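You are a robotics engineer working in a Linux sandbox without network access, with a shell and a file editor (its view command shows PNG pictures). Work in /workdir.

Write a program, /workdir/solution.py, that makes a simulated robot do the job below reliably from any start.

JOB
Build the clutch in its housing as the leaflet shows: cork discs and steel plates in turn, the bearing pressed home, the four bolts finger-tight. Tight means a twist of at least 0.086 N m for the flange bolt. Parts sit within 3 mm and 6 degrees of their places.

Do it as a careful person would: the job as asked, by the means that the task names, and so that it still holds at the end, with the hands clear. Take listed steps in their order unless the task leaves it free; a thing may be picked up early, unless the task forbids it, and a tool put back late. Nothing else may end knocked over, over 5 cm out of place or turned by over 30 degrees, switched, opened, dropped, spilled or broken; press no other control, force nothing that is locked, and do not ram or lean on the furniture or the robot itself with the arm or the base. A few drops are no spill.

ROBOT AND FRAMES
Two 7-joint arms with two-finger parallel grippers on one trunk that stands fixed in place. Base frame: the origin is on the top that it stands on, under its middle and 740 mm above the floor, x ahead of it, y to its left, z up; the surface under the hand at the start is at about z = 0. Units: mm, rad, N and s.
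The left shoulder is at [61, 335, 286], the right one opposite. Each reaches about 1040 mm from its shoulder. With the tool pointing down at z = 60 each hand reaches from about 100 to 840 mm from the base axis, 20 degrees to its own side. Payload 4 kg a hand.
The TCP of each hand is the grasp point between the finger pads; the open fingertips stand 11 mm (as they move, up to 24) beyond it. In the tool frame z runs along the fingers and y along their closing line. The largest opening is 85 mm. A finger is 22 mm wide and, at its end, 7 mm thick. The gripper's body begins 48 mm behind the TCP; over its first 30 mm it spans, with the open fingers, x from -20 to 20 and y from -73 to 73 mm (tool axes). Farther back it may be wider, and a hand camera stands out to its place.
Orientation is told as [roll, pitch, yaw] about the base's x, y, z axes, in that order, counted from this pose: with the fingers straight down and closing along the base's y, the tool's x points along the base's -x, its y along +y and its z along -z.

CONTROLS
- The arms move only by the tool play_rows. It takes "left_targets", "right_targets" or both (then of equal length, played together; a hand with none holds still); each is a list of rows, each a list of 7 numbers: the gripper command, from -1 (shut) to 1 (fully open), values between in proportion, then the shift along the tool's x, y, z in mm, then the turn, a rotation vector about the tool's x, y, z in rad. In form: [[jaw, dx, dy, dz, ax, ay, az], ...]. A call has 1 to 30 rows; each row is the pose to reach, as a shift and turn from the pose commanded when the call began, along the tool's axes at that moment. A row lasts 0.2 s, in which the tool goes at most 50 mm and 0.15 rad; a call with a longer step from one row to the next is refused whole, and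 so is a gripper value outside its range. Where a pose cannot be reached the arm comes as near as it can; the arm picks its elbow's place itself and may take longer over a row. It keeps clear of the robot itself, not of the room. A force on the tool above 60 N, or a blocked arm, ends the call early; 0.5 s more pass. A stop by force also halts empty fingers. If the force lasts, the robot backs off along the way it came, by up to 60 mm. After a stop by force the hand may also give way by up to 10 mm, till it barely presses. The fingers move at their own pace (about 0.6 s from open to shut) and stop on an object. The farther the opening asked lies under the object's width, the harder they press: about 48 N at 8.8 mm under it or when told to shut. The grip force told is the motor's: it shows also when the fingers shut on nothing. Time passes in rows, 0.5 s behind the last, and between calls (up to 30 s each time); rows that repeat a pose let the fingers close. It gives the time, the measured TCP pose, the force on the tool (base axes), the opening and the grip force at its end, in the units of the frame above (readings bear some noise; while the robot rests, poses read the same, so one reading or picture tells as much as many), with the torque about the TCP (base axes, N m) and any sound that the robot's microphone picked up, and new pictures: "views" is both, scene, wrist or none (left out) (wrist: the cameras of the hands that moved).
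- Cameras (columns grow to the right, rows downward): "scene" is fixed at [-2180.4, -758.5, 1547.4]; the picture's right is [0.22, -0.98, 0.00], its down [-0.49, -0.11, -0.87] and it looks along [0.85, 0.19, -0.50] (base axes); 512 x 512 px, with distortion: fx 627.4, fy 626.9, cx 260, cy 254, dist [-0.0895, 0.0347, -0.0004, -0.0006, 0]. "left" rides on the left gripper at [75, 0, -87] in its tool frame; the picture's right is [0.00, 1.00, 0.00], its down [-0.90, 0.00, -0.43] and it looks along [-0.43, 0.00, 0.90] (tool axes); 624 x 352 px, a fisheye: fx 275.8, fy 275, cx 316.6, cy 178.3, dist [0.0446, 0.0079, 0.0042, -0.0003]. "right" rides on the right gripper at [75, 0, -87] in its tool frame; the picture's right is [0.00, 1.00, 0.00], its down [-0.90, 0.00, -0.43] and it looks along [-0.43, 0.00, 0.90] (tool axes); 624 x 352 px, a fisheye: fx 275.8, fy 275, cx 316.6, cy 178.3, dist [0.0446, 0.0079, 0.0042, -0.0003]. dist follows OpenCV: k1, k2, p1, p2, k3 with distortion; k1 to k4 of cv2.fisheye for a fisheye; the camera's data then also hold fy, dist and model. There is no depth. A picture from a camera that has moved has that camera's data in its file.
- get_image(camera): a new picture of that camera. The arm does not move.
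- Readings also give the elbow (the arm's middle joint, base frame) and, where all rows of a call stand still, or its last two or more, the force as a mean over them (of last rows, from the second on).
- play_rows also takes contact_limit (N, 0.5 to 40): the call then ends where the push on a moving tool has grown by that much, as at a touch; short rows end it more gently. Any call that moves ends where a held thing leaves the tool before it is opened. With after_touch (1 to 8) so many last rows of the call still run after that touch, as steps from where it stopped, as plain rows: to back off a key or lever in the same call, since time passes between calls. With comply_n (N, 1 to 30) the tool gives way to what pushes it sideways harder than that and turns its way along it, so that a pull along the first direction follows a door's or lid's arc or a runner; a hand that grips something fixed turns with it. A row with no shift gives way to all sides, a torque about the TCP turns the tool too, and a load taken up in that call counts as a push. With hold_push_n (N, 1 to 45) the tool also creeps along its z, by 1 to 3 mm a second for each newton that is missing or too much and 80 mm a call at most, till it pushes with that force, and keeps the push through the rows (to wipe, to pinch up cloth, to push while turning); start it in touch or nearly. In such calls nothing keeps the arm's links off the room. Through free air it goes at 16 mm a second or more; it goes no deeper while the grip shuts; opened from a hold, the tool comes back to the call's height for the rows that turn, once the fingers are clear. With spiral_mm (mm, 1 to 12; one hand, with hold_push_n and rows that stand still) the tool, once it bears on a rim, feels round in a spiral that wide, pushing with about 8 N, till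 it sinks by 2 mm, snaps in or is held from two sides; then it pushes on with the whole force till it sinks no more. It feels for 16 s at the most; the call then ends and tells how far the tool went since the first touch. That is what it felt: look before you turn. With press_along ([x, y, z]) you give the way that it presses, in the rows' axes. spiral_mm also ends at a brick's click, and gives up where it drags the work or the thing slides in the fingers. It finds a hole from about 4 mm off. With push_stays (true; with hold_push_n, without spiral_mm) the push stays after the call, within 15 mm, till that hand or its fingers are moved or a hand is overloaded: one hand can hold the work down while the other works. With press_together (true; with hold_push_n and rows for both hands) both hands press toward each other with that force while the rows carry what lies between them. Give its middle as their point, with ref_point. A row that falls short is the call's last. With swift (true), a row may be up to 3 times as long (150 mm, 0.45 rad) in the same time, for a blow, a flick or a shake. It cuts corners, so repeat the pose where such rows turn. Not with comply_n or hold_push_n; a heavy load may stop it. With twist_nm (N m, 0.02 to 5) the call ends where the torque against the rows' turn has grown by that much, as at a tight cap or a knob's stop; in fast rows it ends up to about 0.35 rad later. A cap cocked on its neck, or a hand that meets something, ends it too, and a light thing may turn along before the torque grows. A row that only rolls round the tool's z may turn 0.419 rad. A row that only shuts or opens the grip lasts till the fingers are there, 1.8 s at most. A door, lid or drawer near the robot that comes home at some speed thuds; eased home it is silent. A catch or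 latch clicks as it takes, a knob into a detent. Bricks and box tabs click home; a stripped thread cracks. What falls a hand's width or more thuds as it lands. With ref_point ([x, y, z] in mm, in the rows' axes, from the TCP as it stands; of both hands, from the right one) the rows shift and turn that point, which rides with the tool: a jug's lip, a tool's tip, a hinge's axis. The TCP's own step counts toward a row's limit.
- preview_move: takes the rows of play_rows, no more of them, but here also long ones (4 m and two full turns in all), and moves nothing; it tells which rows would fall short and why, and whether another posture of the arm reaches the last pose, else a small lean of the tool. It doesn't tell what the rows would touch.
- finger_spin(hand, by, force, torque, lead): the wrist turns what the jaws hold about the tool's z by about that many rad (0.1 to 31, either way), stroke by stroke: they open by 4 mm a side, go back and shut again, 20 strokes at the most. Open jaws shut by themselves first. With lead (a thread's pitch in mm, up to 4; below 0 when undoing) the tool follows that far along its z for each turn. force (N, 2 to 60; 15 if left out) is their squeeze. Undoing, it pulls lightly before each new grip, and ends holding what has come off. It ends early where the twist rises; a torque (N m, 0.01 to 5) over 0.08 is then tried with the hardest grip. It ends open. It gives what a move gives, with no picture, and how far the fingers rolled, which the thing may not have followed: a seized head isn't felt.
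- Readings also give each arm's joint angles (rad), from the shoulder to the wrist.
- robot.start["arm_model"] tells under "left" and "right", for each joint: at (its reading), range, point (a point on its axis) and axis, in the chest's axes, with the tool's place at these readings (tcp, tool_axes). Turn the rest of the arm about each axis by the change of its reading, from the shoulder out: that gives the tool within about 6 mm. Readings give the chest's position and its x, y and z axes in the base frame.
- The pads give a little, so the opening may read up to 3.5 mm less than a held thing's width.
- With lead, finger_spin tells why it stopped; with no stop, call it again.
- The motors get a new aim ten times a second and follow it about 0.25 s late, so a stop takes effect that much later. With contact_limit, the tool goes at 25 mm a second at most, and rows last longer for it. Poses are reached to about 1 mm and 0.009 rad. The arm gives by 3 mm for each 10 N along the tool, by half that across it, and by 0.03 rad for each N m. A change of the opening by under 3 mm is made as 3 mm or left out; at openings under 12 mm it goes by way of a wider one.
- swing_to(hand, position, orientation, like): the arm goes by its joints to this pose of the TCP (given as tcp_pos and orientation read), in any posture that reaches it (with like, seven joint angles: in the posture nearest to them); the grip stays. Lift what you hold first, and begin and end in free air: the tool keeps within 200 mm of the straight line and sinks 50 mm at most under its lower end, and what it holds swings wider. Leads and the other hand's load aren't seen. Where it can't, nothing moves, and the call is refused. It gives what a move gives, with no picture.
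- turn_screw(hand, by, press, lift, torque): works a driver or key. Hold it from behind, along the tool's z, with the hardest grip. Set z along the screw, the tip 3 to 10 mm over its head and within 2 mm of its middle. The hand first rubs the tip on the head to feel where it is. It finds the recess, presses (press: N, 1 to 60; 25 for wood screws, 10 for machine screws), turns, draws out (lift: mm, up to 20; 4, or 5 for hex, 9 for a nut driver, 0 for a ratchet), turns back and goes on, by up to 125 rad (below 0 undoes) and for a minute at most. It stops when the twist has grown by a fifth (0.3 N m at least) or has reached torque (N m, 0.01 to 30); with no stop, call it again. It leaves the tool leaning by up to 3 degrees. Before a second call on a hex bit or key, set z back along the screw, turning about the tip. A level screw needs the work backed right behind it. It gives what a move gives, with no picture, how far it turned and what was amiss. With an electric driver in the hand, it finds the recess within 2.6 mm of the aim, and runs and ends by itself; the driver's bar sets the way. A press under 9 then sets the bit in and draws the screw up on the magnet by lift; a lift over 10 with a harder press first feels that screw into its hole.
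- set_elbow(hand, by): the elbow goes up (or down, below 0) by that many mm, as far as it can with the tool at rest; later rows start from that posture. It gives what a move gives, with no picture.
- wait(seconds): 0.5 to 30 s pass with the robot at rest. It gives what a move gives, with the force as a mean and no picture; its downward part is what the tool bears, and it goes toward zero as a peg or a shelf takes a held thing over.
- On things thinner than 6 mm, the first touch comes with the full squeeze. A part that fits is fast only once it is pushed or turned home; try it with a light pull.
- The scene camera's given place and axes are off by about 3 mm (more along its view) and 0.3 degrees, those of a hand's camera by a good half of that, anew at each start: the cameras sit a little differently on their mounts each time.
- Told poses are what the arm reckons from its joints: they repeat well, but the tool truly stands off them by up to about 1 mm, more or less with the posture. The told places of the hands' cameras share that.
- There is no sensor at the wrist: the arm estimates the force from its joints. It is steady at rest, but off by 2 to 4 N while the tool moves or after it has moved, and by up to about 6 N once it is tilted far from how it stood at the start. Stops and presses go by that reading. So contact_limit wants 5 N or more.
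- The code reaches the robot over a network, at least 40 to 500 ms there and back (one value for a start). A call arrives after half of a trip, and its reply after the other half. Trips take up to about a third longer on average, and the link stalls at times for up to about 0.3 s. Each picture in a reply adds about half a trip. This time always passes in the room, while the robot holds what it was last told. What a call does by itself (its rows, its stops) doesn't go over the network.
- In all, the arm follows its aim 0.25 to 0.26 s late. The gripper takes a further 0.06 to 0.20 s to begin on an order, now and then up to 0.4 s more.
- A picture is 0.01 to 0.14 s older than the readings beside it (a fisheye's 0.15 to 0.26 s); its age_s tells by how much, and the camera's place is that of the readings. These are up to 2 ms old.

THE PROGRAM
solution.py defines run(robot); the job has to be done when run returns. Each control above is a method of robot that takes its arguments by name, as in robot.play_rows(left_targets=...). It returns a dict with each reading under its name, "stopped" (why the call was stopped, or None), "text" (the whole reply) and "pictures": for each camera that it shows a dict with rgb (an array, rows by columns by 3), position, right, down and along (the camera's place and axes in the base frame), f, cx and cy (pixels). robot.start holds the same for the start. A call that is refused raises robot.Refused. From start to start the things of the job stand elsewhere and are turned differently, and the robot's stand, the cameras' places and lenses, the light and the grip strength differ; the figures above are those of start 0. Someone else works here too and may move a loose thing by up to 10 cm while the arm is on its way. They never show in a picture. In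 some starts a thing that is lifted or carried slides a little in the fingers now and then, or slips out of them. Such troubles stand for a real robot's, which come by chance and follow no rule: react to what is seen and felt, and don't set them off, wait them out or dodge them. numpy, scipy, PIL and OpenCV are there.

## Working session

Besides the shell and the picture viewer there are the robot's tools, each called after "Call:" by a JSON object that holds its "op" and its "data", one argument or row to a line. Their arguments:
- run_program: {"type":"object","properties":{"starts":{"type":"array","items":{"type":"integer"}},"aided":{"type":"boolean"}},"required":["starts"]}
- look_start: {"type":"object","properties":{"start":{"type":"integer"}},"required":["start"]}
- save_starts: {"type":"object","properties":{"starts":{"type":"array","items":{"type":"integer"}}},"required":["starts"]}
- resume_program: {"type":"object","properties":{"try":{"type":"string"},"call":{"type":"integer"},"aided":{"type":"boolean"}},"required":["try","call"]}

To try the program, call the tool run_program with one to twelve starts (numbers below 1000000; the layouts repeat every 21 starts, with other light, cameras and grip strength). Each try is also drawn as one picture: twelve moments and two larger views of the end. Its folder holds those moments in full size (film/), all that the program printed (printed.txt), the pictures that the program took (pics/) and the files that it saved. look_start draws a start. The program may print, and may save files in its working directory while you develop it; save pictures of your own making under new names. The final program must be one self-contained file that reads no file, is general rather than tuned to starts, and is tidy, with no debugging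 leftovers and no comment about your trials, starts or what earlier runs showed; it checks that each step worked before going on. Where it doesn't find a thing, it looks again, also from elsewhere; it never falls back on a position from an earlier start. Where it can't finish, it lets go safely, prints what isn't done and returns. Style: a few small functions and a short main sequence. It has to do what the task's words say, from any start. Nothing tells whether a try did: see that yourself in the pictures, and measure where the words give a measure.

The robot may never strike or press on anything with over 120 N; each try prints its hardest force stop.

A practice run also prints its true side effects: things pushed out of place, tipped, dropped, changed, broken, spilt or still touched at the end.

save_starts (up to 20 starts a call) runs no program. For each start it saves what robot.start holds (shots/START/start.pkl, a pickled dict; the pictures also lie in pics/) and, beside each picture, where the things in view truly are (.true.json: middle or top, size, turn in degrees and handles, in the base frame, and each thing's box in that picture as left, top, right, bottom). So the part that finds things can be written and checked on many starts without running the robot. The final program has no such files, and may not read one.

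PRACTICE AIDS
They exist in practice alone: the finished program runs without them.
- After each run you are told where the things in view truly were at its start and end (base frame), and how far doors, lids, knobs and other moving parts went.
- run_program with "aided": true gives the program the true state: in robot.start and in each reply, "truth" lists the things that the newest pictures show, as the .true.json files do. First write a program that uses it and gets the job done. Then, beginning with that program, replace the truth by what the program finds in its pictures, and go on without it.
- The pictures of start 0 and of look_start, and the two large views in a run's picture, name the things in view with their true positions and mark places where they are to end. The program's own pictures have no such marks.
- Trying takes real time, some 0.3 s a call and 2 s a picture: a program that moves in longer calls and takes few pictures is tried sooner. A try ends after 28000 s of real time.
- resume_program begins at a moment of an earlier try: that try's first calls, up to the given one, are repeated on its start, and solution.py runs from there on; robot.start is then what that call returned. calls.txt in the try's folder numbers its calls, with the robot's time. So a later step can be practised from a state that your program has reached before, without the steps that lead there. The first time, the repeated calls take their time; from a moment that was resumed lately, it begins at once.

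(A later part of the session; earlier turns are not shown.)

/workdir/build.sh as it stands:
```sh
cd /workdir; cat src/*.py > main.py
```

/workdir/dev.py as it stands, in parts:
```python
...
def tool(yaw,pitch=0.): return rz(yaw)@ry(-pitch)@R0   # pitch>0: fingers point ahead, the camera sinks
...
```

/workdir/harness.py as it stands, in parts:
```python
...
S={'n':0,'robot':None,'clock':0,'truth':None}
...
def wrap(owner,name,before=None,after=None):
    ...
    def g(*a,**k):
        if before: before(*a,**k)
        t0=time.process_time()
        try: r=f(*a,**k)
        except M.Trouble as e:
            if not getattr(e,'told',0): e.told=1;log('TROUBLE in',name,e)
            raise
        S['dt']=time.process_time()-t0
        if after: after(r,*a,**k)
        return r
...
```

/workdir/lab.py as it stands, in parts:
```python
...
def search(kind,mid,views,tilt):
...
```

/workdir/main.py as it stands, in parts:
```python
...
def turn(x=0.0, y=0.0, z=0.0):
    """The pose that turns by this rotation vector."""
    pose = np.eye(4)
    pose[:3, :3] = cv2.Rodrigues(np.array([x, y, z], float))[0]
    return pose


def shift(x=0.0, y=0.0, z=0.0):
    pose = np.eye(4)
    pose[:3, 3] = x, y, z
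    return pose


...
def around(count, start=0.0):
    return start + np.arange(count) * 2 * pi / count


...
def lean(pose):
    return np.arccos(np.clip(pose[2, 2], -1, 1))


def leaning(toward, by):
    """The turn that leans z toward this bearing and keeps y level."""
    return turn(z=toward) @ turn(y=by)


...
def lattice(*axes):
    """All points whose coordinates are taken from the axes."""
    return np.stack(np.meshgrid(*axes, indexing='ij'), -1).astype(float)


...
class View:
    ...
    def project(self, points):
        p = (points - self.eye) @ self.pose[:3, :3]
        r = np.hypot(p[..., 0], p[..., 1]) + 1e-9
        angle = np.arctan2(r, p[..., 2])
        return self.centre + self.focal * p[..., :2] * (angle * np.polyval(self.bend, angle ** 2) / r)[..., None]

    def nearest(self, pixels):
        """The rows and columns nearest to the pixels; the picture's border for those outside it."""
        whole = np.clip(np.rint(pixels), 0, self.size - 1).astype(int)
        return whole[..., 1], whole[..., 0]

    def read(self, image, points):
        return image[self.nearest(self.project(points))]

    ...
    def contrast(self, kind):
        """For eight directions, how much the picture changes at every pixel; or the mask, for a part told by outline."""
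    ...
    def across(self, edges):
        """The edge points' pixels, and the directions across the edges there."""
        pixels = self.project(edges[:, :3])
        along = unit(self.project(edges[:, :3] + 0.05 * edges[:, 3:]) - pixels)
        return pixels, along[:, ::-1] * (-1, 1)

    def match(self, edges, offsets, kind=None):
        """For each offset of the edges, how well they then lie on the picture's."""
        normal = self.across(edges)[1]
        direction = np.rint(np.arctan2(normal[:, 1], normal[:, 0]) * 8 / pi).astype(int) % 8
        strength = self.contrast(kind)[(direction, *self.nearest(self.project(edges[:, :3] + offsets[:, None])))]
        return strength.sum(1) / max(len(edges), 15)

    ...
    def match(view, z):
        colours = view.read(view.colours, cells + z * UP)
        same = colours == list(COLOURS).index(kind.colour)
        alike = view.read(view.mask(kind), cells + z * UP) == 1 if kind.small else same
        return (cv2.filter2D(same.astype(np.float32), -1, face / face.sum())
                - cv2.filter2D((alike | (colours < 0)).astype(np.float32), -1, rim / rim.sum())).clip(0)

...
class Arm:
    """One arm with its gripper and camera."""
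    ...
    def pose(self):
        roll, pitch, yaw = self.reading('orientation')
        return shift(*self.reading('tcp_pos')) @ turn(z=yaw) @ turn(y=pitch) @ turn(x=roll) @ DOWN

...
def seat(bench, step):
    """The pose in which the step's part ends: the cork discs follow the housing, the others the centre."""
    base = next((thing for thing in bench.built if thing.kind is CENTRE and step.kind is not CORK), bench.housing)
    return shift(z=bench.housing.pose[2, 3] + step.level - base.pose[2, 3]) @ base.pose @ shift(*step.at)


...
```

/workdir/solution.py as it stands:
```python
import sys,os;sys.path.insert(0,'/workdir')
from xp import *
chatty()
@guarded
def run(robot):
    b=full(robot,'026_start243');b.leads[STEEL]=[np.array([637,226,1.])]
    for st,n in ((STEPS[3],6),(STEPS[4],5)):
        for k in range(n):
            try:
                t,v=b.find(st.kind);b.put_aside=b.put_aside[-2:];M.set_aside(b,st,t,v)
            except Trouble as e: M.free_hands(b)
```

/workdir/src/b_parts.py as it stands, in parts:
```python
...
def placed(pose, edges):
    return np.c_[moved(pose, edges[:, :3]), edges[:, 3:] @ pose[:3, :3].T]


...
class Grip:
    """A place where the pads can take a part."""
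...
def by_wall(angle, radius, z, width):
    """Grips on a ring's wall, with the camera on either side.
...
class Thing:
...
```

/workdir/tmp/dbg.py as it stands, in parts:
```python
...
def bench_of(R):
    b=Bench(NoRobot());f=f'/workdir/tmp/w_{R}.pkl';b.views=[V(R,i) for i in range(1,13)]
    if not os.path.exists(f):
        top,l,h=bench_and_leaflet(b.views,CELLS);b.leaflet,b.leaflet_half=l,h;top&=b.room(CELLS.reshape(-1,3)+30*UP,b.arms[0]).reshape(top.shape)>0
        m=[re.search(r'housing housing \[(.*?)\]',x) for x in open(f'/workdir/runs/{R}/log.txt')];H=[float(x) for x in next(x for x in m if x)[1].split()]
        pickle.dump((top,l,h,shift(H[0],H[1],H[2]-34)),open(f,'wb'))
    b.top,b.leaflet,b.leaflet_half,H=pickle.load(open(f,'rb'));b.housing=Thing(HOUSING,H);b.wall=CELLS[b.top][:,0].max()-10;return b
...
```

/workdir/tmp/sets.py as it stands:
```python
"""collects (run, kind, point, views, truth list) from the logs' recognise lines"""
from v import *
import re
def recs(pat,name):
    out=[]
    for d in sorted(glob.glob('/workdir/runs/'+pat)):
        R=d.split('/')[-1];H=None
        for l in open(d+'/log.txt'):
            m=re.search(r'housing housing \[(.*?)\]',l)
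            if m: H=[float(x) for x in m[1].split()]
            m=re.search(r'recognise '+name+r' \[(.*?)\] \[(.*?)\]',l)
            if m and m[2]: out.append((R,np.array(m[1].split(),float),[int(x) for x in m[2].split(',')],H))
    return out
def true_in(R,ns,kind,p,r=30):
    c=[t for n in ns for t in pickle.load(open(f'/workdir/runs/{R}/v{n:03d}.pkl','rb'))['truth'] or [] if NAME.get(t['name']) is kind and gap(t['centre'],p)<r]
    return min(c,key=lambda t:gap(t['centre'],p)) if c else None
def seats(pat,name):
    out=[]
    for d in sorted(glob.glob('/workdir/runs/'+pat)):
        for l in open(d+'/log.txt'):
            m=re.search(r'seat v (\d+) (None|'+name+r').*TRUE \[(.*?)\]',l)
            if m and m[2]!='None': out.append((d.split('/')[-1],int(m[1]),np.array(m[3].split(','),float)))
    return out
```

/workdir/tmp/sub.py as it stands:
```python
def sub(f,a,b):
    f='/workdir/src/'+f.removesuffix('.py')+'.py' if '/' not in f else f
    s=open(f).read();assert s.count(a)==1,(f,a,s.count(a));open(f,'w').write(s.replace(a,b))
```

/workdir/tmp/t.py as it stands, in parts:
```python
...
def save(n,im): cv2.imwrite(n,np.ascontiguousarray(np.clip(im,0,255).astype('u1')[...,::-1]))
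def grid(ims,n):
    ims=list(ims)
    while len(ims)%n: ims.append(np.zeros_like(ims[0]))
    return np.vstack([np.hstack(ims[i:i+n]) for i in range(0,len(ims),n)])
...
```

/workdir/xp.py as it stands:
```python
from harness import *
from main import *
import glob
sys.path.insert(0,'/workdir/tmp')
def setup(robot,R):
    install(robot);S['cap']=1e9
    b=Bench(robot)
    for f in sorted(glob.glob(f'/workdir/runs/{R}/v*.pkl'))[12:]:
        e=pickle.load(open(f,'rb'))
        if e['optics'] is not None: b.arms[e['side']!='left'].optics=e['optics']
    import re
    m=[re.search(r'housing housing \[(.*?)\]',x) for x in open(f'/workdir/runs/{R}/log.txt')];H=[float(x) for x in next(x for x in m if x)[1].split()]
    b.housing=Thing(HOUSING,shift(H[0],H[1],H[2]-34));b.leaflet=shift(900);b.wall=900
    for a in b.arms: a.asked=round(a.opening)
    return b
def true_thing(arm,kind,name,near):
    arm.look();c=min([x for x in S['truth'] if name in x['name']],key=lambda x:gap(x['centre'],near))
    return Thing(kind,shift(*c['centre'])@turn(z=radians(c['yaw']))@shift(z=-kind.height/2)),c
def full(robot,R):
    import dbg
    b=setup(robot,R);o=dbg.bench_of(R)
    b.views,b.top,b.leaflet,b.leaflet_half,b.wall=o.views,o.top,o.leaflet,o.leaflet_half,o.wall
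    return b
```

Call:
{"op": "resume_program", "data": {
  "try": "026_start243",
  "call": 303,
  "aided": true
}}

```text
start 243: the program ran to its end; ended at 933 s after 315 calls; force stops 0; side effects: none; picture: runs/028_start243/film.png
truly, at the start (base frame, mm): thrust washer middle [418.0, 325.0, 18.0], turned -90.0 degrees; clutch centre middle [452.0, -103.0, 27.0], turned -82.0 degrees; cork disc middle [246.0, 65.0, 14.0], turned -78.0 degrees; plain steel plate middle [252.0, -257.0, 13.0], turned -84.0 degrees; cork disc middle [246.0, 215.0, 14.0], turned -60.0 degrees; plain steel plate middle [250.0, -407.0, 13.0], turned -70.0 degrees; cork disc middle [396.0, 65.0, 14.0], turned -42.0 degrees; plain steel plate middle [402.0, -258.0, 13.0], turned -56.0 degrees; cork disc middle [396.0, 215.0, 14.0], turned -24.0 degrees; spring plate middle [278.0, -300.0, 23.0], turned 161.0 degrees; lifter pin middle [532.0, -346.0, 9.0], turned -21.0 degrees; green spring middle [474.0, 373.0, 12.0], turned -178.0 degrees; green spring middle [311.0, 431.0, 12.0], turned 76.0 degrees; green spring middle [509.0, 252.0, 12.0], turned -82.0 degrees; green spring middle [322.0, 485.0, 12.0], turned 124.0 degrees; release bearing middle [532.0, -449.0, 5.0], turned -129.0 degrees
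truly, at the end (base frame, mm): clutch centre middle [276.0, -100.0, 65.0], turned -89.0 degrees; cork disc middle [246.0, 65.0, 14.0], turned -78.0 degrees; plain steel plate middle [252.0, -257.0, 13.0], turned -84.0 degrees; cork disc middle [246.0, 215.0, 14.0], turned -60.0 degrees; plain steel plate middle [250.0, -407.0, 13.0], turned -70.0 degrees; cork disc middle [534.0, 166.0, 2.0], turned -14.0 degrees; plain steel plate middle [639.0, 236.0, 1.0], turned -46.0 degrees; cork disc middle [276.0, -100.0, 44.0], turned 135.0 degrees; spring plate middle [278.0, -300.0, 23.0], turned 161.0 degrees; green spring middle [474.0, 373.0, 12.0], turned -178.0 degrees; green spring middle [509.0, 252.0, 12.0], turned -82.0 degrees; disc rest middle [321.0, 138.0, 6.0], turned -90.0 degrees; peg board middle [324.0, 325.0, 8.0], turned 180.0 degrees; leaflet middle [665.0, -121.0, 133.0], turned -91.0 degrees
```

```bash
cd /workdir; ./lg '028*' 0 9999 'picked|TROUBLE|load v|Trace|Error|!' 50 | cut -c1-170
```

```text
## 028_start243
[493] TROUBLE in pick_up the fingers missed the steel plate
[528] TROUBLE in pick_up the fingers missed the steel plate
[566] TROUBLE in pick_up the fingers missed the steel plate
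[619] TROUBLE in pick_up the fingers missed the steel plate
[656] TROUBLE in pick_up the fingers missed the steel plate
[710] picked v 30 w 17.9
[718] load v 31 w 17.9 [-0.2 -0.3 0.5] [-0.4 0.3 0.1] cork [110.8 -76.5 28.3] lean 0.6 yaw -29.7 s0.89 TRUE [111.0, -76.0, 28.0] yaw 15.0 tilt 1
[755] picked v 35 w 11.7
[762] load v 36 w 11.7 [0.1 -0.2 0.1] [-0.2 0. 0. ] cork [533.9 165.4 22.5] lean 0.2 yaw 60.3 s0.89 TRUE [533.0, 166.0, 22.0] yaw 150.0 tilt 0
[800] picked v 40 w 17.9
[808] load v 41 w 17.9 [-0.3 -1.1 -0.7] [-0.1 -0.1 0.3] cork [105.8 103.1 22.2] lean 0.1 yaw -89.6 s0.87 TRUE [106.0, 104.0, 22.0] yaw -135.0 tilt 0
[866] picked v 45 w 11.7
[870] load v 46 w 11.7 [0.2 -0.2 -0. ] [0.1 -0. 0. ] cork [113.3 -75.8 29.9] lean 0.1 yaw 60.3 s0.88 TRUE [113.0, -77.0, 30.0] yaw -120.0 tilt 0
[914] picked v 50 w 10.9
[924] load v 51 w 10.9 [-1.2 -1.7 -2. ] [0.7 1.1 1.9] cork [535.7 166.8 20.2] lean 1.4 yaw 122.2 s0.69 TRUE [535.0, 166.0, 22.0] yaw -13.0 tilt 0
```

```bash
cd /workdir/tmp; cat > e.py <<'E'
from sub import sub
sub('b_parts','''    """Grips on a ring's wall, with the camera on either side.

    Both corners of a pad reach past the ring. Where it lies on something flat, only one corner can catch it.
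    """
    frames = [turn(z=angle) @ shift(radius, 0, z) @ turn(z=side) for side in (pi / 2, -pi / 2)]
    whole = [Grip(frame, width, z + 11 * abs(np.tan(radians(pitch))) + np.array([3.5, 2]), 0.03 * abs(pitch),
                  (pitch,), (0,)) for frame, pitch in product(frames, range(-18, 19, 6))]
    return whole + [Grip(frame, width, (z - 0.6,), 1.5, (20 * sign,), (9 * sign,)) for frame, sign in product(frames, (1, -1))]
''','''    """Grips on a ring's wall, with the camera on either side; both corners of a pad reach past the ring."""
    return [Grip(turn(z=angle) @ shift(radius, 0, z) @ turn(z=side), width,
                 z + 11 * abs(np.tan(radians(pitch))) + np.array([3.5, 2]), 0.03 * abs(pitch), (pitch,), (0,))
            for side, pitch in product((pi / 2, -pi / 2), range(-18, 19, 6))]


def by_corner(angle, radius, z, width):
    """Grips with one corner of each pad, which alone catch a thin ring that lies on something flat."""
    return [Grip(turn(z=angle) @ shift(radius, 0, z) @ turn(z=side), width, (z - 0.7,), 1.5, (25 * sign,), (9 * sign,))
            for side, sign in product((pi / 2, -pi / 2), (1, -1))]
''')
sub('b_parts','by_wall(-0.34, 48.7, 1.5, 13), folds=8)','by_wall(-0.34, 48.7, 1.5, 13)\n    + by_corner(pi / 8, 49.2, 1.5, 12), folds=8)')
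sub('b_parts','by_wall(0, 45, 1, 18), folds=16)','by_wall(0, 45, 1, 18) + by_corner(pi / 16, 45.7, 1, 17), folds=16)')
E
python3 e.py; cd ..; sh build.sh; cat >> harness.py <<'E'
_grip=M.Arm.grip
def grip(self,o):
    _grip(self,o);S['shut']=self.opening if o<5 else S.get('shut')
M.Arm.grip=grip
E
sed -i "s/log('TROUBLE in',name,e)/log('TROUBLE in',name,e,S.get('shut') if 'missed' in str(e) else '')/" harness.py; sed -i 's/((STEPS\[3\],6),(STEPS\[4\],5))/((STEPS[3],7),)/' solution.py
```

```text
(no output)
```

Call:
{"op": "resume_program", "data": {
  "try": "026_start243",
  "call": 303,
  "aided": true
}}

```text
start 243: the program ran to its end; ended at 731 s after 199 calls; force stops 0; side effects: none; picture: runs/029_start243/film.png
truly, at the start (base frame, mm): thrust washer middle [418.0, 325.0, 18.0], turned -90.0 degrees; clutch centre middle [452.0, -103.0, 27.0], turned -82.0 degrees; cork disc middle [246.0, 65.0, 14.0], turned -78.0 degrees; plain steel plate middle [252.0, -257.0, 13.0], turned -84.0 degrees; cork disc middle [246.0, 215.0, 14.0], turned -60.0 degrees; plain steel plate middle [250.0, -407.0, 13.0], turned -70.0 degrees; cork disc middle [396.0, 65.0, 14.0], turned -42.0 degrees; plain steel plate middle [402.0, -258.0, 13.0], turned -56.0 degrees; cork disc middle [396.0, 215.0, 14.0], turned -24.0 degrees; spring plate middle [278.0, -300.0, 23.0], turned 161.0 degrees; lifter pin middle [532.0, -346.0, 9.0], turned -21.0 degrees; green spring middle [474.0, 373.0, 12.0], turned -178.0 degrees; green spring middle [311.0, 431.0, 12.0], turned 76.0 degrees; green spring middle [509.0, 252.0, 12.0], turned -82.0 degrees; green spring middle [322.0, 485.0, 12.0], turned 124.0 degrees; release bearing middle [532.0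, -449.0, 5.0], turned -129.0 degrees
truly, at the end (base frame, mm): clutch centre middle [276.0, -100.0, 65.0], turned -90.0 degrees; cork disc middle [246.0, 65.0, 14.0], turned -78.0 degrees; plain steel plate middle [252.0, -257.0, 13.0], turned -84.0 degrees; cork disc middle [246.0, 215.0, 14.0], turned -60.0 degrees; plain steel plate middle [250.0, -407.0, 13.0], turned -70.0 degrees; cork disc middle [396.0, 65.0, 14.0], turned -42.0 degrees; plain steel plate middle [534.0, 167.0, 1.0], turned 135.0 degrees; cork disc middle [276.0, -100.0, 44.0], turned 135.0 degrees; spring plate middle [278.0, -300.0, 23.0], turned 161.0 degrees; lifter pin middle [532.0, -346.0, 9.0], turned -21.0 degrees; green spring middle [311.0, 431.0, 12.0], turned 76.0 degrees; green spring middle [509.0, 252.0, 12.0], turned -82.0 degrees; release bearing middle [532.0, -449.0, 5.0], turned -129.0 degrees; flange bolt middle [260.0, -607.0, 10.0], turned -148.0 degrees; flange bolt middle [470.0, -483.0, 10.0], turned -134.0 degrees; flange bolt middle [81.0, -408.0, 10.0], turned -137.0 degrees
```

```bash
cd /workdir; ./lg '029*' 0 9999 'picked|TROUBLE|load v|Trace|Error|!' 50 | cut -c1-170
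```

```text
## 029_start243
[495] picked v 4 w 15.1
[510] load v 5 w 15.1 [-0.3 -0.2 -0.8] [0.3 0.1 -0.1] steel plate [112.4 -75.5 21.1] lean 0.3 yaw -90.0 s0.86 TRUE [113.0, -75.0, 21.0] yaw 112.0 tilt 0
[569] picked v 12 w 15.1
[574] load v 13 w 15.1 [-0.3 -0.3 -0.7] [0.6 -0. -0.1] steel plate [534. 166. 21.6] lean 0.6 yaw -30.3 s0.81 TRUE [534.0, 167.0, 21.0] yaw 172.0 tilt 0
[627] picked v 20 w 15.1
[633] load v 21 w 15.1 [-0.2 -0.1 -0.9] [0.5 0.1 0.1] steel plate [108.9 96.7 26.1] lean 0.4 yaw -90.2 s0.81 TRUE [110.0, 97.0, 26.0] yaw 90.0 tilt 0
[672] picked v 25 w 15.1
[677] load v 26 w 15.1 [-0.2 -0.4 -0.8] [0.4 0.1 -0.1] steel plate [110.6 -76.5 21.2] lean 0.5 yaw -90.0 s0.82 TRUE [111.0, -76.0, 21.0] yaw 67.0 tilt 0
[719] picked v 30 w 15.1
[724] load v 31 w 15.1 [-0.2 -0.2 -0.8] [0.5 0.2 -0.1] steel plate [534.1 166.2 21.1] lean 0.4 yaw -0.2 s0.85 TRUE [534.0, 167.0, 21.0] yaw 135.0 tilt 0
```

```bash
cd /workdir; cat > tmp/slips.py <<'E'
import glob,re,numpy as np,sys
for d in sorted(glob.glob('/workdir/runs/'+(sys.argv[1] if len(sys.argv)>1 else '02[2-6]*'))):
    H=None;tp=None;out=[]
    try: L=open(d+'/log.txt').read().split('\n')
    except: continue
    for l in L:
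        m=re.search(r'housing housing \[(.*?)\]',l)
        if m: H=np.array(m[1].split(),float)
        m=re.search(r'recognise (.*?) \[.*\] \[.*\] \S.*? \[(.*?)\] lean',l)
        if m: k,P=m[1],np.array(m[2].split(),float)
        m=re.match(r'\[(\d+)\]  picked',l)
        if m: tp=int(m[1])
        if 'DROP' in l: tp=None
        m=re.match(r'\[(\d+)\].*left the tool.* p \[(.*?)\]',l)
        if m and tp and H is not None:
            p=np.array(m[2].split(),float);out.append(f"{k.split()[-1]} dt{int(m[1])-tp} z{p[2]:.0f} from{np.linalg.norm((p-P)[:2]):.0f} toH{np.linalg.norm((p-H)[:2]):.0f}");tp=None
    if out: print(d[-12:],' | '.join(out))
E
python3 tmp/slips.py
```

```text
022_start112 plate dt1 z166 from4 toH567 | plate dt2 z166 from3 toH565
022_start114 plate dt1 z165 from4 toH594
022_start122 plate dt2 z168 from9 toH127
/022_start53 disc dt4 z144 from235 toH49 | plate dt229 z56 from45 toH178
/022_start58 centre dt60 z83 from1 toH154
024_start126 spring dt3 z167 from50 toH478 | bolt dt56 z126 from510 toH42
024_start128 centre dt111 z82 from6 toH141
024_start144 bearing dt2 z161 from1 toH154 | bolt dt1 z103 from22 toH560
024_start178 pin dt15 z219 from326 toH231
025_start210 bearing dt3 z159 from134 toH20 | spring dt8 z232 from539 toH108 | spring dt103 z170 from356 toH196
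025_start211 plate dt54 z61 from45 toH128 | bolt dt2 z153 from17 toH252 | bolt dt3 z195 from64 toH58 | bolt dt20 z126 from82 toH38
025_start217 plate dt6 z158 from131 toH92 | plate dt1 z156 from44 toH211 | pin dt5 z160 from162 toH290
025_start219 disc dt1 z156 from49 toH215
025_start221 plate dt5 z158 from179 toH184 | plate dt1 z165 from2 toH449
```

```bash
cd /workdir; for s in 264 267 286; do echo "-- $s"; ./lg 026_start$s 0 9999 '' 200 | grep -v 'load v\|clutch v\|===\|PRINT' | awk '/DROP/{f=1} f' | uniq -f1 -w10 | tail -n +1 | awk -v s=$s 's==264 || /centre/ || /spring plate/ {f=1} f' | head -13 | cut -c1-165; done; echo; ./lg 026_start269 0 9999 'DROP|recognise.* 70\.\]|HOME|TROUBLE|RUB' 40 | cut -c1-150 | grep -A3 DROP
```

```text
-- 264
[227] DROP washer [294.3 -74.6 85.3] lean 0.4 yaw 180.0 s0.00
[229] TROUBLE in build_in dropped on purpose
[229] FREE left False washer [294.4 -74.5 85.1] lean 0.4 yaw 180.0 s0.00
[238] seat v 32 None TRUE [293.0, -72.0, 36.0] yaw 178.0 tilt 0 0.6s
[238] NOT HOME
[248] recognise washer [294. -75. 70.] [33, 34, 35] washer [293.6 -72.3 35.5] lean 0.0 yaw -27.4 s0.90 TRUE [293.0, -72.0, 36.0] yaw 178.0 tilt 0 1.5s
[248] plan None 13.1s
[248] set aside washer [293.6 -72.3 35.5] lean 0.0 yaw -27.4 s0.90
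[248] TROUBLE in build_in no grasp was found for the washer
[285] seat v 37 None TRUE [293.0, -72.0, 36.0] yaw 178.0 tilt 0 0.4s
[285] NOT HOME
[320] recognise washer [70. -398. 8.] [38, 39, 40] None 0.9s
[375] plan None 10.5s
-- 267
[320] DROP centre [305.8 -195. 110.1] lean 0.2 yaw -89.3 s0.00
[321] TROUBLE in build_in dropped on purpose
[321] FREE right False centre [305.9 -195. 110.1] lean 0.2 yaw -89.3 s0.00
[332] seat v 38 None TRUE [306.0, -195.0, 95.0] yaw -89.0 tilt 0 1.2s
[332] NOT HOME
[348] recognise centre [306. -195. 70.] [39, 40, 41] None 38.1s
[476] survey 54
[588] recognise centre [246. -362. 17.] [66, 67, 68] None 15.7s
[771] survey 84
[932] recognise centre [246. -514. 17.] [106, 107, 108] None 11.7s
[1096] TROUBLE in find the centre was not found
[1112] survey 124
[1205] recognise centre [244. -368. 9.] [136, 137, 138] None 6.0s
-- 286
[266] DROP centre [282.2 31.9 110.1] lean 0.1 yaw 91.0 s0.00
[267] TROUBLE in build_in dropped on purpose
[267] FREE left False centre [282.2 31.9 110.1] lean 0.1 yaw 90.9 s0.00
[275] seat v 35 None TRUE [286.0, 30.0, 95.0] yaw -89.0 tilt 0 1.0s
[275] NOT HOME
[287] recognise centre [282. 32. 70.] [36, 37, 38] centre [285.7 29.6 94.7] lean 0.0 yaw 90.7 s0.90 TRUE [286.0, 30.0, 95.0] yaw -89.0 tilt 0 8.3s
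[287] plan left w58 o70 tip101.1 tilt0>tilt0 end[275.7 0.8 37.8] c0.7 1.3s
[311] picked v 39 w 58.8
[326] let go at centre [275. -0.7 64.3] lean 0.2 yaw 0.6 s0.00 F [-1.7 -3.4 -2. ]
[336] seat v 43 centre [275.2 -0.3 63.5] lean 0.1 yaw 90.9 s0.91 TRUE [276.0, 0.0, 65.0] yaw -89.0 tilt 0 1.0s
[336] HOME
[351] recognise spring plate [95. -142. 9.] [44, 45, 46] spring plate [95.1 -141.5 9. ] lean 0.0 yaw 29.9 s0.96 TRUE [96.0, -142.0, 9.0] yaw 30.0 tilt 0 5.4s
[351] plan left w29 o41 tip9.0 tilt0>tilt0 end[275.7 0.8 59.3] c0.4 0.5s

[236] DROP washer [264.6 27.3 85.3] lean 0.2 yaw -179.6 s0.00
[237] TROUBLE in build_in dropped on purpose
[245] NOT HOME
[255] recognise washer [265. 27. 70.] [36, 37, 38] washer [261.2 28.9 35.3] lean 0.0 yaw -89.9 s0.92 TRUE [261.0, 28.0, 36.0] yaw 177.0 tilt 0 1.8s
--
[558] DROP cork [323.1 34.5 108.4] lean 0.1 yaw -89.6 s0.00
[560] TROUBLE in build_in dropped on purpose
[568] NOT HOME
[578] recognise cork [323. 35. 70.] [74, 75, 76] None 10.6s
--
[894] DROP steel plate [249.4 -15.7 108.4] lean 0.3 yaw 90.6 s0.00
[895] TROUBLE in build_in dropped on purpose
[904] NOT HOME
[915] recognise steel plate [249. -16. 70.] [121, 122, 123] steel plate [151.6 -4.3 1. ] lean 0.0 yaw 0.6 s0.64 TRUE [152.0, -5.0, 5.0] yaw -134.0 til
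--
[1002] DROP cork [269.4 -0.3 108.7] lean 0.4 yaw 90.1 s0.00
[1004] TROUBLE in build_in dropped on purpose
[1011] NOT HOME
[1020] recognise cork [269. -0. 70.] [138, 139, 140] cork [268.4 8.1 69.2] lean 3.9 yaw 0.6 s0.71 TRUE [268.0, 7.0, 69.0] yaw -90.0 tilt 4 3.1s
--
[1126] DROP steel plate [261.2 17.9 107.8] lean 0.3 yaw 0.8 s0.00
[1127] TROUBLE in build_in dropped on purpose
[1136] NOT HOME
[1146] recognise steel plate [261. 18. 70.] [155, 156, 157] steel plate [260.1 20.8 81.4] lean 17.8 yaw -0.8 s0.91 TRUE [260.0, 21.0, 82.0] yaw -1.0 t
--
[1307] DROP cork [269.4 7.3 107.8] lean 0.2 yaw 90.5 s0.00
[1309] TROUBLE in build_in dropped on purpose
[1317] NOT HOME
...
```

```bash
cd /workdir; ./lg 026_start286 351 9999 'DROP|recognise|seat|TROUBLE' 5 | cut -c1-165;  ./lg 026_start269 578 760 'recognise|TROUBLE|survey' 5 | cut -c1-165; for s in 292 293; do echo -- $s; ./lg 026_start$s 0 9999 '' 300 | grep -v 'load v\|clutch v\|===\|PRINT\|FREE\|on purpose\|set aside' | tac | awk '/DROP spring \[/{print;n++;if(n==1)exit;next} 1' | tac | head -12 | cut -c1-165; done; cd tmp; python3 - <<'E'
from dbg import *
ims=[V('026_start267',n).rgb for n in (39,40)]
L=open('/workdir/runs/026_start286/log.txt').read();n=[int(x) for x in re.findall(r'recognise spring plate .*?\[(\d+), \d+, \d+\] None',L)][0]
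ims+=[V('026_start286',n).rgb,V('026_start286',n+1).rgb,V('026_start269',74).rgb,V('026_start269',75).rgb]
save('o.png',grid(ims,2))
E
```

```text
[351] recognise spring plate [95. -142. 9.] [44, 45, 46] spring plate [95.1 -141.5 9. ] lean 0.0 yaw 29.9 s0.96 TRUE [96.0, -142.0, 9.0] yaw 30.0 tilt 0 5.4s
[376] DROP spring plate [273.1 40.9 116.2] lean 0.2 yaw 91.6 s0.00
[377] TROUBLE in build_in dropped on purpose
[386] seat v 49 None TRUE [346.0, 60.0, 45.0] yaw 126.0 tilt 47 0.9s
[398] recognise spring plate [273. 41. 70.] [50, 51, 52] None 28.8s
...
[578] recognise cork [323. 35. 70.] [74, 75, 76] None 10.6s
[602] recognise cork [396. 164. 15.] [77, 78, 79] cork [396. 164.5 13.5] lean 0.0 yaw 2.9 s0.78 TRUE [396.0, 165.0, 14.0] yaw -42.0 tilt 0 2.5s
[659] recognise cork [276. -1. 70.] [87, 88, 89] cork [322. 42.8 64.1] lean 7.2 yaw 11.4 s0.74 TRUE [322.0, 43.0, 65.0] yaw -169.0 tilt 8 5.8s
[674] recognise cork [322. 43. 64.] [90, 91, 92] cork [322.1 43. 64.6] lean 7.6 yaw 11.3 s0.78 TRUE [322.0, 43.0, 65.0] yaw -169.0 tilt 8 2.8s
[693] TROUBLE in put_in the cork slipped out
...
-- 292
[1786] DROP spring [281.2 -206.7 118.4] lean 0.2 yaw -66.5 s0.00
[1796] seat v 234 None TRUE [271.0, -235.0, 76.0] yaw 49.0 tilt 90 0.0s
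[1796] NOT HOME
[1809] recognise spring [281. -207. 70.] [235, 236, 237] spring [270.4 -235.6 72.8] lean 90.0 yaw -41.4 s0.63 TRUE [271.0, -235.0, 76.0] yaw 49.0 tilt 90 3.0s
[1809] plan None 14.2s
[1809] recognise pin [270. -236. 73.] [235, 236, 237] pin [239.4 -257.4 8.5] lean 0.0 yaw -0.0 s0.60 TRUE [276.0, -200.0, 80.0] yaw 80.0 tilt 0 6.0s
[1809] TROUBLE in build_in no grasp was found for the spring
[1847] seat v 239 None TRUE [271.0, -235.0, 76.0] yaw 49.0 tilt 90 0.1s
[1847] NOT HOME
[1860] recognise spring [270. -236. 73.] [240, 241, 242] spring [270.4 -235.2 73.5] lean 90.0 yaw 136.9 s0.55 TRUE [271.0, -235.0, 76.0] yaw 49.0 tilt 90 1.6s
[1860] plan None 13.8s
[1860] plan None 5.6s
-- 293
[690] DROP spring [286.4 -177.8 118.8] lean 0.2 yaw -88.1 s0.00
[699] seat v 89 None TRUE [278.0, -170.0, 76.0] yaw -115.0 tilt 90 0.1s
[699] NOT HOME
[709] recognise spring [287. -178. 70.] [90, 91, 92] spring [277.7 -170.4 75.3] lean 90.0 yaw -23.9 s0.59 TRUE [278.0, -170.0, 76.0] yaw -115.0 tilt 90 2.0s
[709] plan None 25.7s
[709] recognise pin [278. -170. 75.] [90, 91, 92] pin [275.9 -140.9 54.8] lean 180.0 yaw -180.0 s0.60 TRUE [276.0, -199.0, 80.0] yaw -36.0 tilt 0 3.8s
[709] TROUBLE in build_in no hand gets over the part
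[746] seat v 94 None TRUE [278.0, -170.0, 76.0] yaw -115.0 tilt 90 0.0s
[746] NOT HOME
[758] recognise spring [278. -170. 75.] [95, 96, 97] spring [277.2 -169.6 73.2] lean 90.0 yaw 151.5 s0.56 TRUE [278.0, -170.0, 76.0] yaw -115.0 tilt 90 2.0s
[758] plan None 19.2s
[758] TROUBLE in build_in no grasp was found for the spring
```

View /workdir/tmp/o.png

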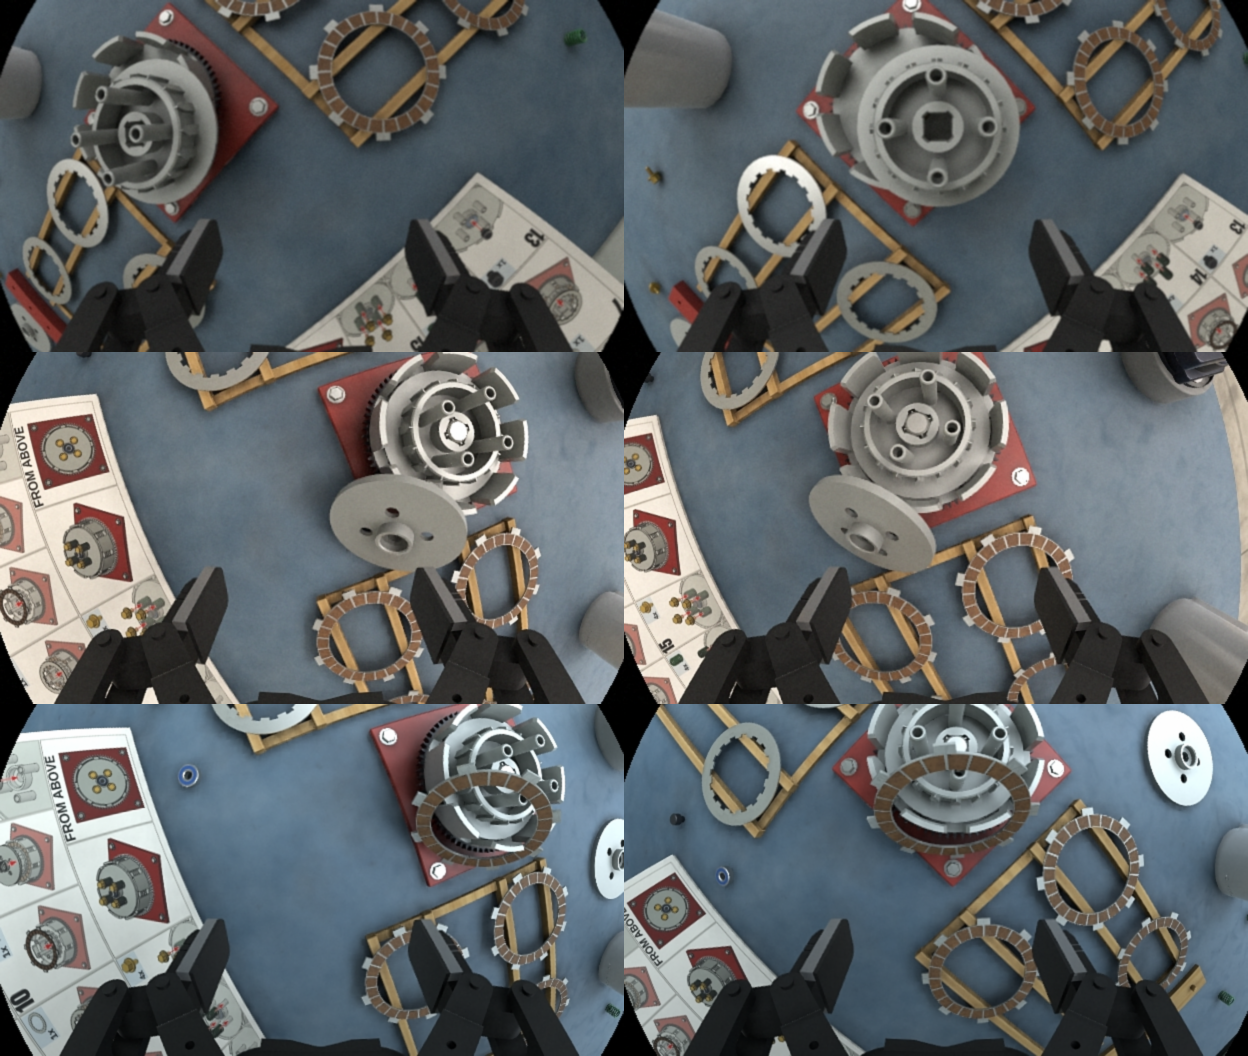

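```bash
cd /workdir/tmp; cat > hs.py <<'E'
"""hard set: large parts after deliberate drops"""
from dbg import *
def cases(pat='026_start2[6-9]*'):
    out=[]
    for d in sorted(glob.glob('/workdir/runs/'+pat)):
        R=d.split('/')[-1];drop=None;yaw=0
        for l in open(d+'/log.txt'):
            m=re.search(r'=== build (.*?) [\d.]+ built (\d+)',l)
            if m: built=int(m[2])
            m=re.search(r'seat v \d+ clutch centre .*? yaw (\S+)',l)
            if m: yaw=float(m[1])
            m=re.search(r'DROP (.*?) \[',l)
            if m: drop=m[1]
            m=re.search(r'recognise (.*?) \[(.*?)\] \[(.*?)\]',l)
            if m and drop==m[1] and not KIND[drop].small:
                out.append((R,drop,np.array(m[2].split(),float),[int(x) for x in m[3].split(',')],built,yaw));drop=None
    return out
def scene(c,small=None):
    R,name,p,ns,built,yaw=c;b=bench_of(R);steps=STEPS[1:2]+STEPS[9:] if R[:3]=='026' and int(R[9:])>272 else STEPS
    for s in steps[:built]:
        b.built.append(Thing(s.kind,seat(b,s)))
        if s.kind is CENTRE: b.built[-1].pose=b.built[-1].pose@turn(z=(np.radians(yaw)+pi/4)%(pi/2)-pi/4)
    vs=[V(R,n) for n in ns];k=KIND[name]
    T=[t for v in vs for t in v.truth if NAME.get(t['name']) is k and not any(o.kind is k and norm(o.middle-t['centre'])<4 for o in b.built)
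       and (abs(t['centre'][2]-13.5)>.6 or t['tilt'])]
    T=min(T,key=lambda t:gap(t['centre'],p)) if T else None
    return b,k,p,vs,T
E
cat > t3.py <<'E'
from hs import *
def search(kind, point, views, reach=120,blur=5,count=6):
    margin, size = 32, np.array([reach, reach, 50])
    corner = np.r_[point[:2] - reach, 0]
    grid = corner + CELL * lattice(*[np.arange(-margin, n + margin) for n in size])
    volumes = [np.uint8(8 * ndimage.maximum_filter(view.contrast(None), (1, blur, blur)) * ~view.blind)[(slice(None), *view.nearest(view.project(grid)))] for view in views]
    rims = np.vstack([arc(r, top, around(int(r / 3) + 6)) for *radii, _, top, x, _ in kind.tubes for r in radii if r > 10 and not x])
    guesses = []
    for axes in [leaning(a, by) for by in np.arange(0, 1.2, 0.12) for a in around(int(50 * sin(by)) + 1)]:
        edges, total = placed(axes, rims), np.zeros(size, np.uint16)
        cells = np.rint(edges[:, :3] / CELL).astype(int) + margin
        for view, volume in zip(views, volumes):
            normal=view.across(placed(shift(*point), edges))[1]
            for d, (i, j, k) in zip(np.rint(np.arctan2(normal[:, 1], normal[:, 0]) * 8 / pi).astype(int) % 8, cells):
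                total += volume[d, i:i + size[0], j:j + size[1], k:k + size[2]]
        for _ in range(2):
            at=np.unravel_index(total.argmax(), size)
            guesses.append(Thing(kind, shift(*corner + CELL * np.array(at)) @ axes, total.max()/8/len(rims)/len(views)))
            total[tuple(slice(max(a-8,0),a+9) for a in at)]=0
    found=[]
    for g in sorted(guesses,key=lambda g:-g.score):
        if all(norm(g.middle-o.middle)>10 for o in found): found.append(g)
    return found[:count]
def one(c):
    b,k,p,vs,T=scene(c);t0=time.process_time();out=''
    for blur in (3,5):
        f=search(k,p,vs,blur=blur,count=40)
        i=[i for i,g in enumerate(f) if T and norm(g.middle-T['centre'])<9]
        out+=f" | b{blur} rank {i[:1]} {f[i[0]].score if i else 0:.1f} l{np.degrees(lean(f[i[0]].pose)) if i else 0:.0f} top {f[0].score:.1f} 10th {f[min(10,len(f)-1)].score:.1f}"
    return f"{c[0][9:]} {k.name} {T and (T['centre'],T['tilt'])} {out} {time.process_time()-t0:.0f}s"
from multiprocessing import Pool
if __name__=='__main__':
    cs=cases();[bench_of(R) for R in {c[0] for c in cs}]
    for r in Pool(2).map(one,cs,1): print(r)
E
timeout 550 python3 t3.py
```

```text
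264 thrust washer ([293.0, -72.0, 36.0], 0)  | b3 rank [32] 6.8 l0 top 7.5 10th 7.2 | b5 rank [38] 7.0 l7 top 8.1 10th 7.8 44s
265 thrust washer None  | b3 rank [] 0.0 l0 top 7.7 10th 7.2 | b5 rank [] 0.0 l0 top 8.1 10th 7.8 52s
267 clutch centre ([306.0, -195.0, 95.0], 0)  | b3 rank [0] 7.7 l0 top 7.7 10th 6.2 | b5 rank [0] 7.9 l0 top 7.9 10th 6.8 125s
269 thrust washer ([261.0, 28.0, 36.0], 0)  | b3 rank [13] 7.6 l7 top 7.9 10th 7.7 | b5 rank [30] 7.8 l7 top 8.2 10th 8.0 46s
269 cork disc ([312.0, 32.0, 58.0], 54)  | b3 rank [5] 7.1 l55 top 7.5 10th 7.0 | b5 rank [6] 7.6 l55 top 7.9 10th 7.6 68s
269 steel plate ([152.0, -5.0, 5.0], 5)  | b3 rank [1] 7.0 l0 top 7.1 10th 6.7 | b5 rank [26] 7.2 l14 top 7.5 10th 7.3 64s
269 cork disc ([268.0, 7.0, 69.0], 4)  | b3 rank [0] 7.1 l7 top 7.1 10th 6.7 | b5 rank [0] 7.6 l7 top 7.6 10th 7.3 65s
269 steel plate ([260.0, 21.0, 82.0], 18)  | b3 rank [0] 7.8 l21 top 7.8 10th 6.8 | b5 rank [0] 8.2 l21 top 8.2 10th 7.4 62s
269 cork disc ([262.0, 4.0, 69.0], 1)  | b3 rank [0] 7.5 l0 top 7.5 10th 7.2 | b5 rank [1] 7.9 l0 top 8.0 10th 7.7 56s
286 clutch centre ([286.0, 30.0, 95.0], 0)  | b3 rank [0] 7.9 l0 top 7.9 10th 6.7 | b5 rank [0] 8.0 l0 top 8.0 10th 7.3 119s
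286 spring plate ([346.0, 60.0, 45.0], 47)  | b3 rank [] 0.0 l0 top 7.5 10th 7.1 | b5 rank [] 0.0 l0 top 8.0 10th 7.6 74s
288 spring plate ([287.0, -195.0, 97.0], 0)  | b3 rank [0] 7.5 l0 top 7.5 10th 5.5 | b5 rank [0] 7.9 l0 top 7.9 10th 6.2 64s
```

```bash
cd /workdir/tmp; python3 - <<'E'
s=open('t3.py').read()
s=s.replace("ndimage.maximum_filter(view.contrast(None), (1, blur, blur))","ndimage.maximum_filter(feat(view.contrast(None),blur), (1, 3, 3))")
s=s.replace("def search","def feat(c,m):\n    return np.clip(c-np.roll(c,4,0),0,{3:2.5,5:4}[m])\ndef search")
s=s.replace("i=[i for i,g in enumerate(f) if T and norm(g.middle-T['centre'])<9]","i=[i for i,g in enumerate(f) if T and norm(g.middle-T['centre'])<11]")
s=s.replace("cs=cases();","cs=[c for c in cases() if c[1]!='clutch centre'][2:-1];")
open('t3.py','w').write(s)
E
timeout 570 python3 t3.py
```

```text
269 thrust washer ([261.0, 28.0, 36.0], 0)  | b3 rank [0] 2.5 l7 top 2.5 10th 2.2 | b5 rank [0] 3.7 l0 top 3.7 10th 3.1 44s
269 cork disc ([312.0, 32.0, 58.0], 54)  | b3 rank [0] 2.2 l55 top 2.2 10th 2.0 | b5 rank [0] 3.2 l55 top 3.2 10th 2.8 95s
269 steel plate ([152.0, -5.0, 5.0], 5)  | b3 rank [] 0.0 l0 top 2.3 10th 2.1 | b5 rank [3] 3.0 l0 top 3.4 10th 2.9 87s
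269 cork disc ([268.0, 7.0, 69.0], 4)  | b3 rank [0] 2.2 l7 top 2.2 10th 2.0 | b5 rank [0] 3.2 l7 top 3.2 10th 2.8 105s
269 steel plate ([260.0, 21.0, 82.0], 18)  | b3 rank [0] 2.3 l21 top 2.3 10th 1.9 | b5 rank [0] 3.4 l21 top 3.4 10th 2.7 90s
269 cork disc ([262.0, 4.0, 69.0], 1)  | b3 rank [0] 2.3 l0 top 2.3 10th 2.1 | b5 rank [0] 3.5 l7 top 3.5 10th 2.9 81s
286 spring plate ([346.0, 60.0, 45.0], 47)  | b3 rank [3] 2.1 l48 top 2.3 10th 2.0 | b5 rank [2] 3.1 l48 top 3.4 10th 2.7 88s
```

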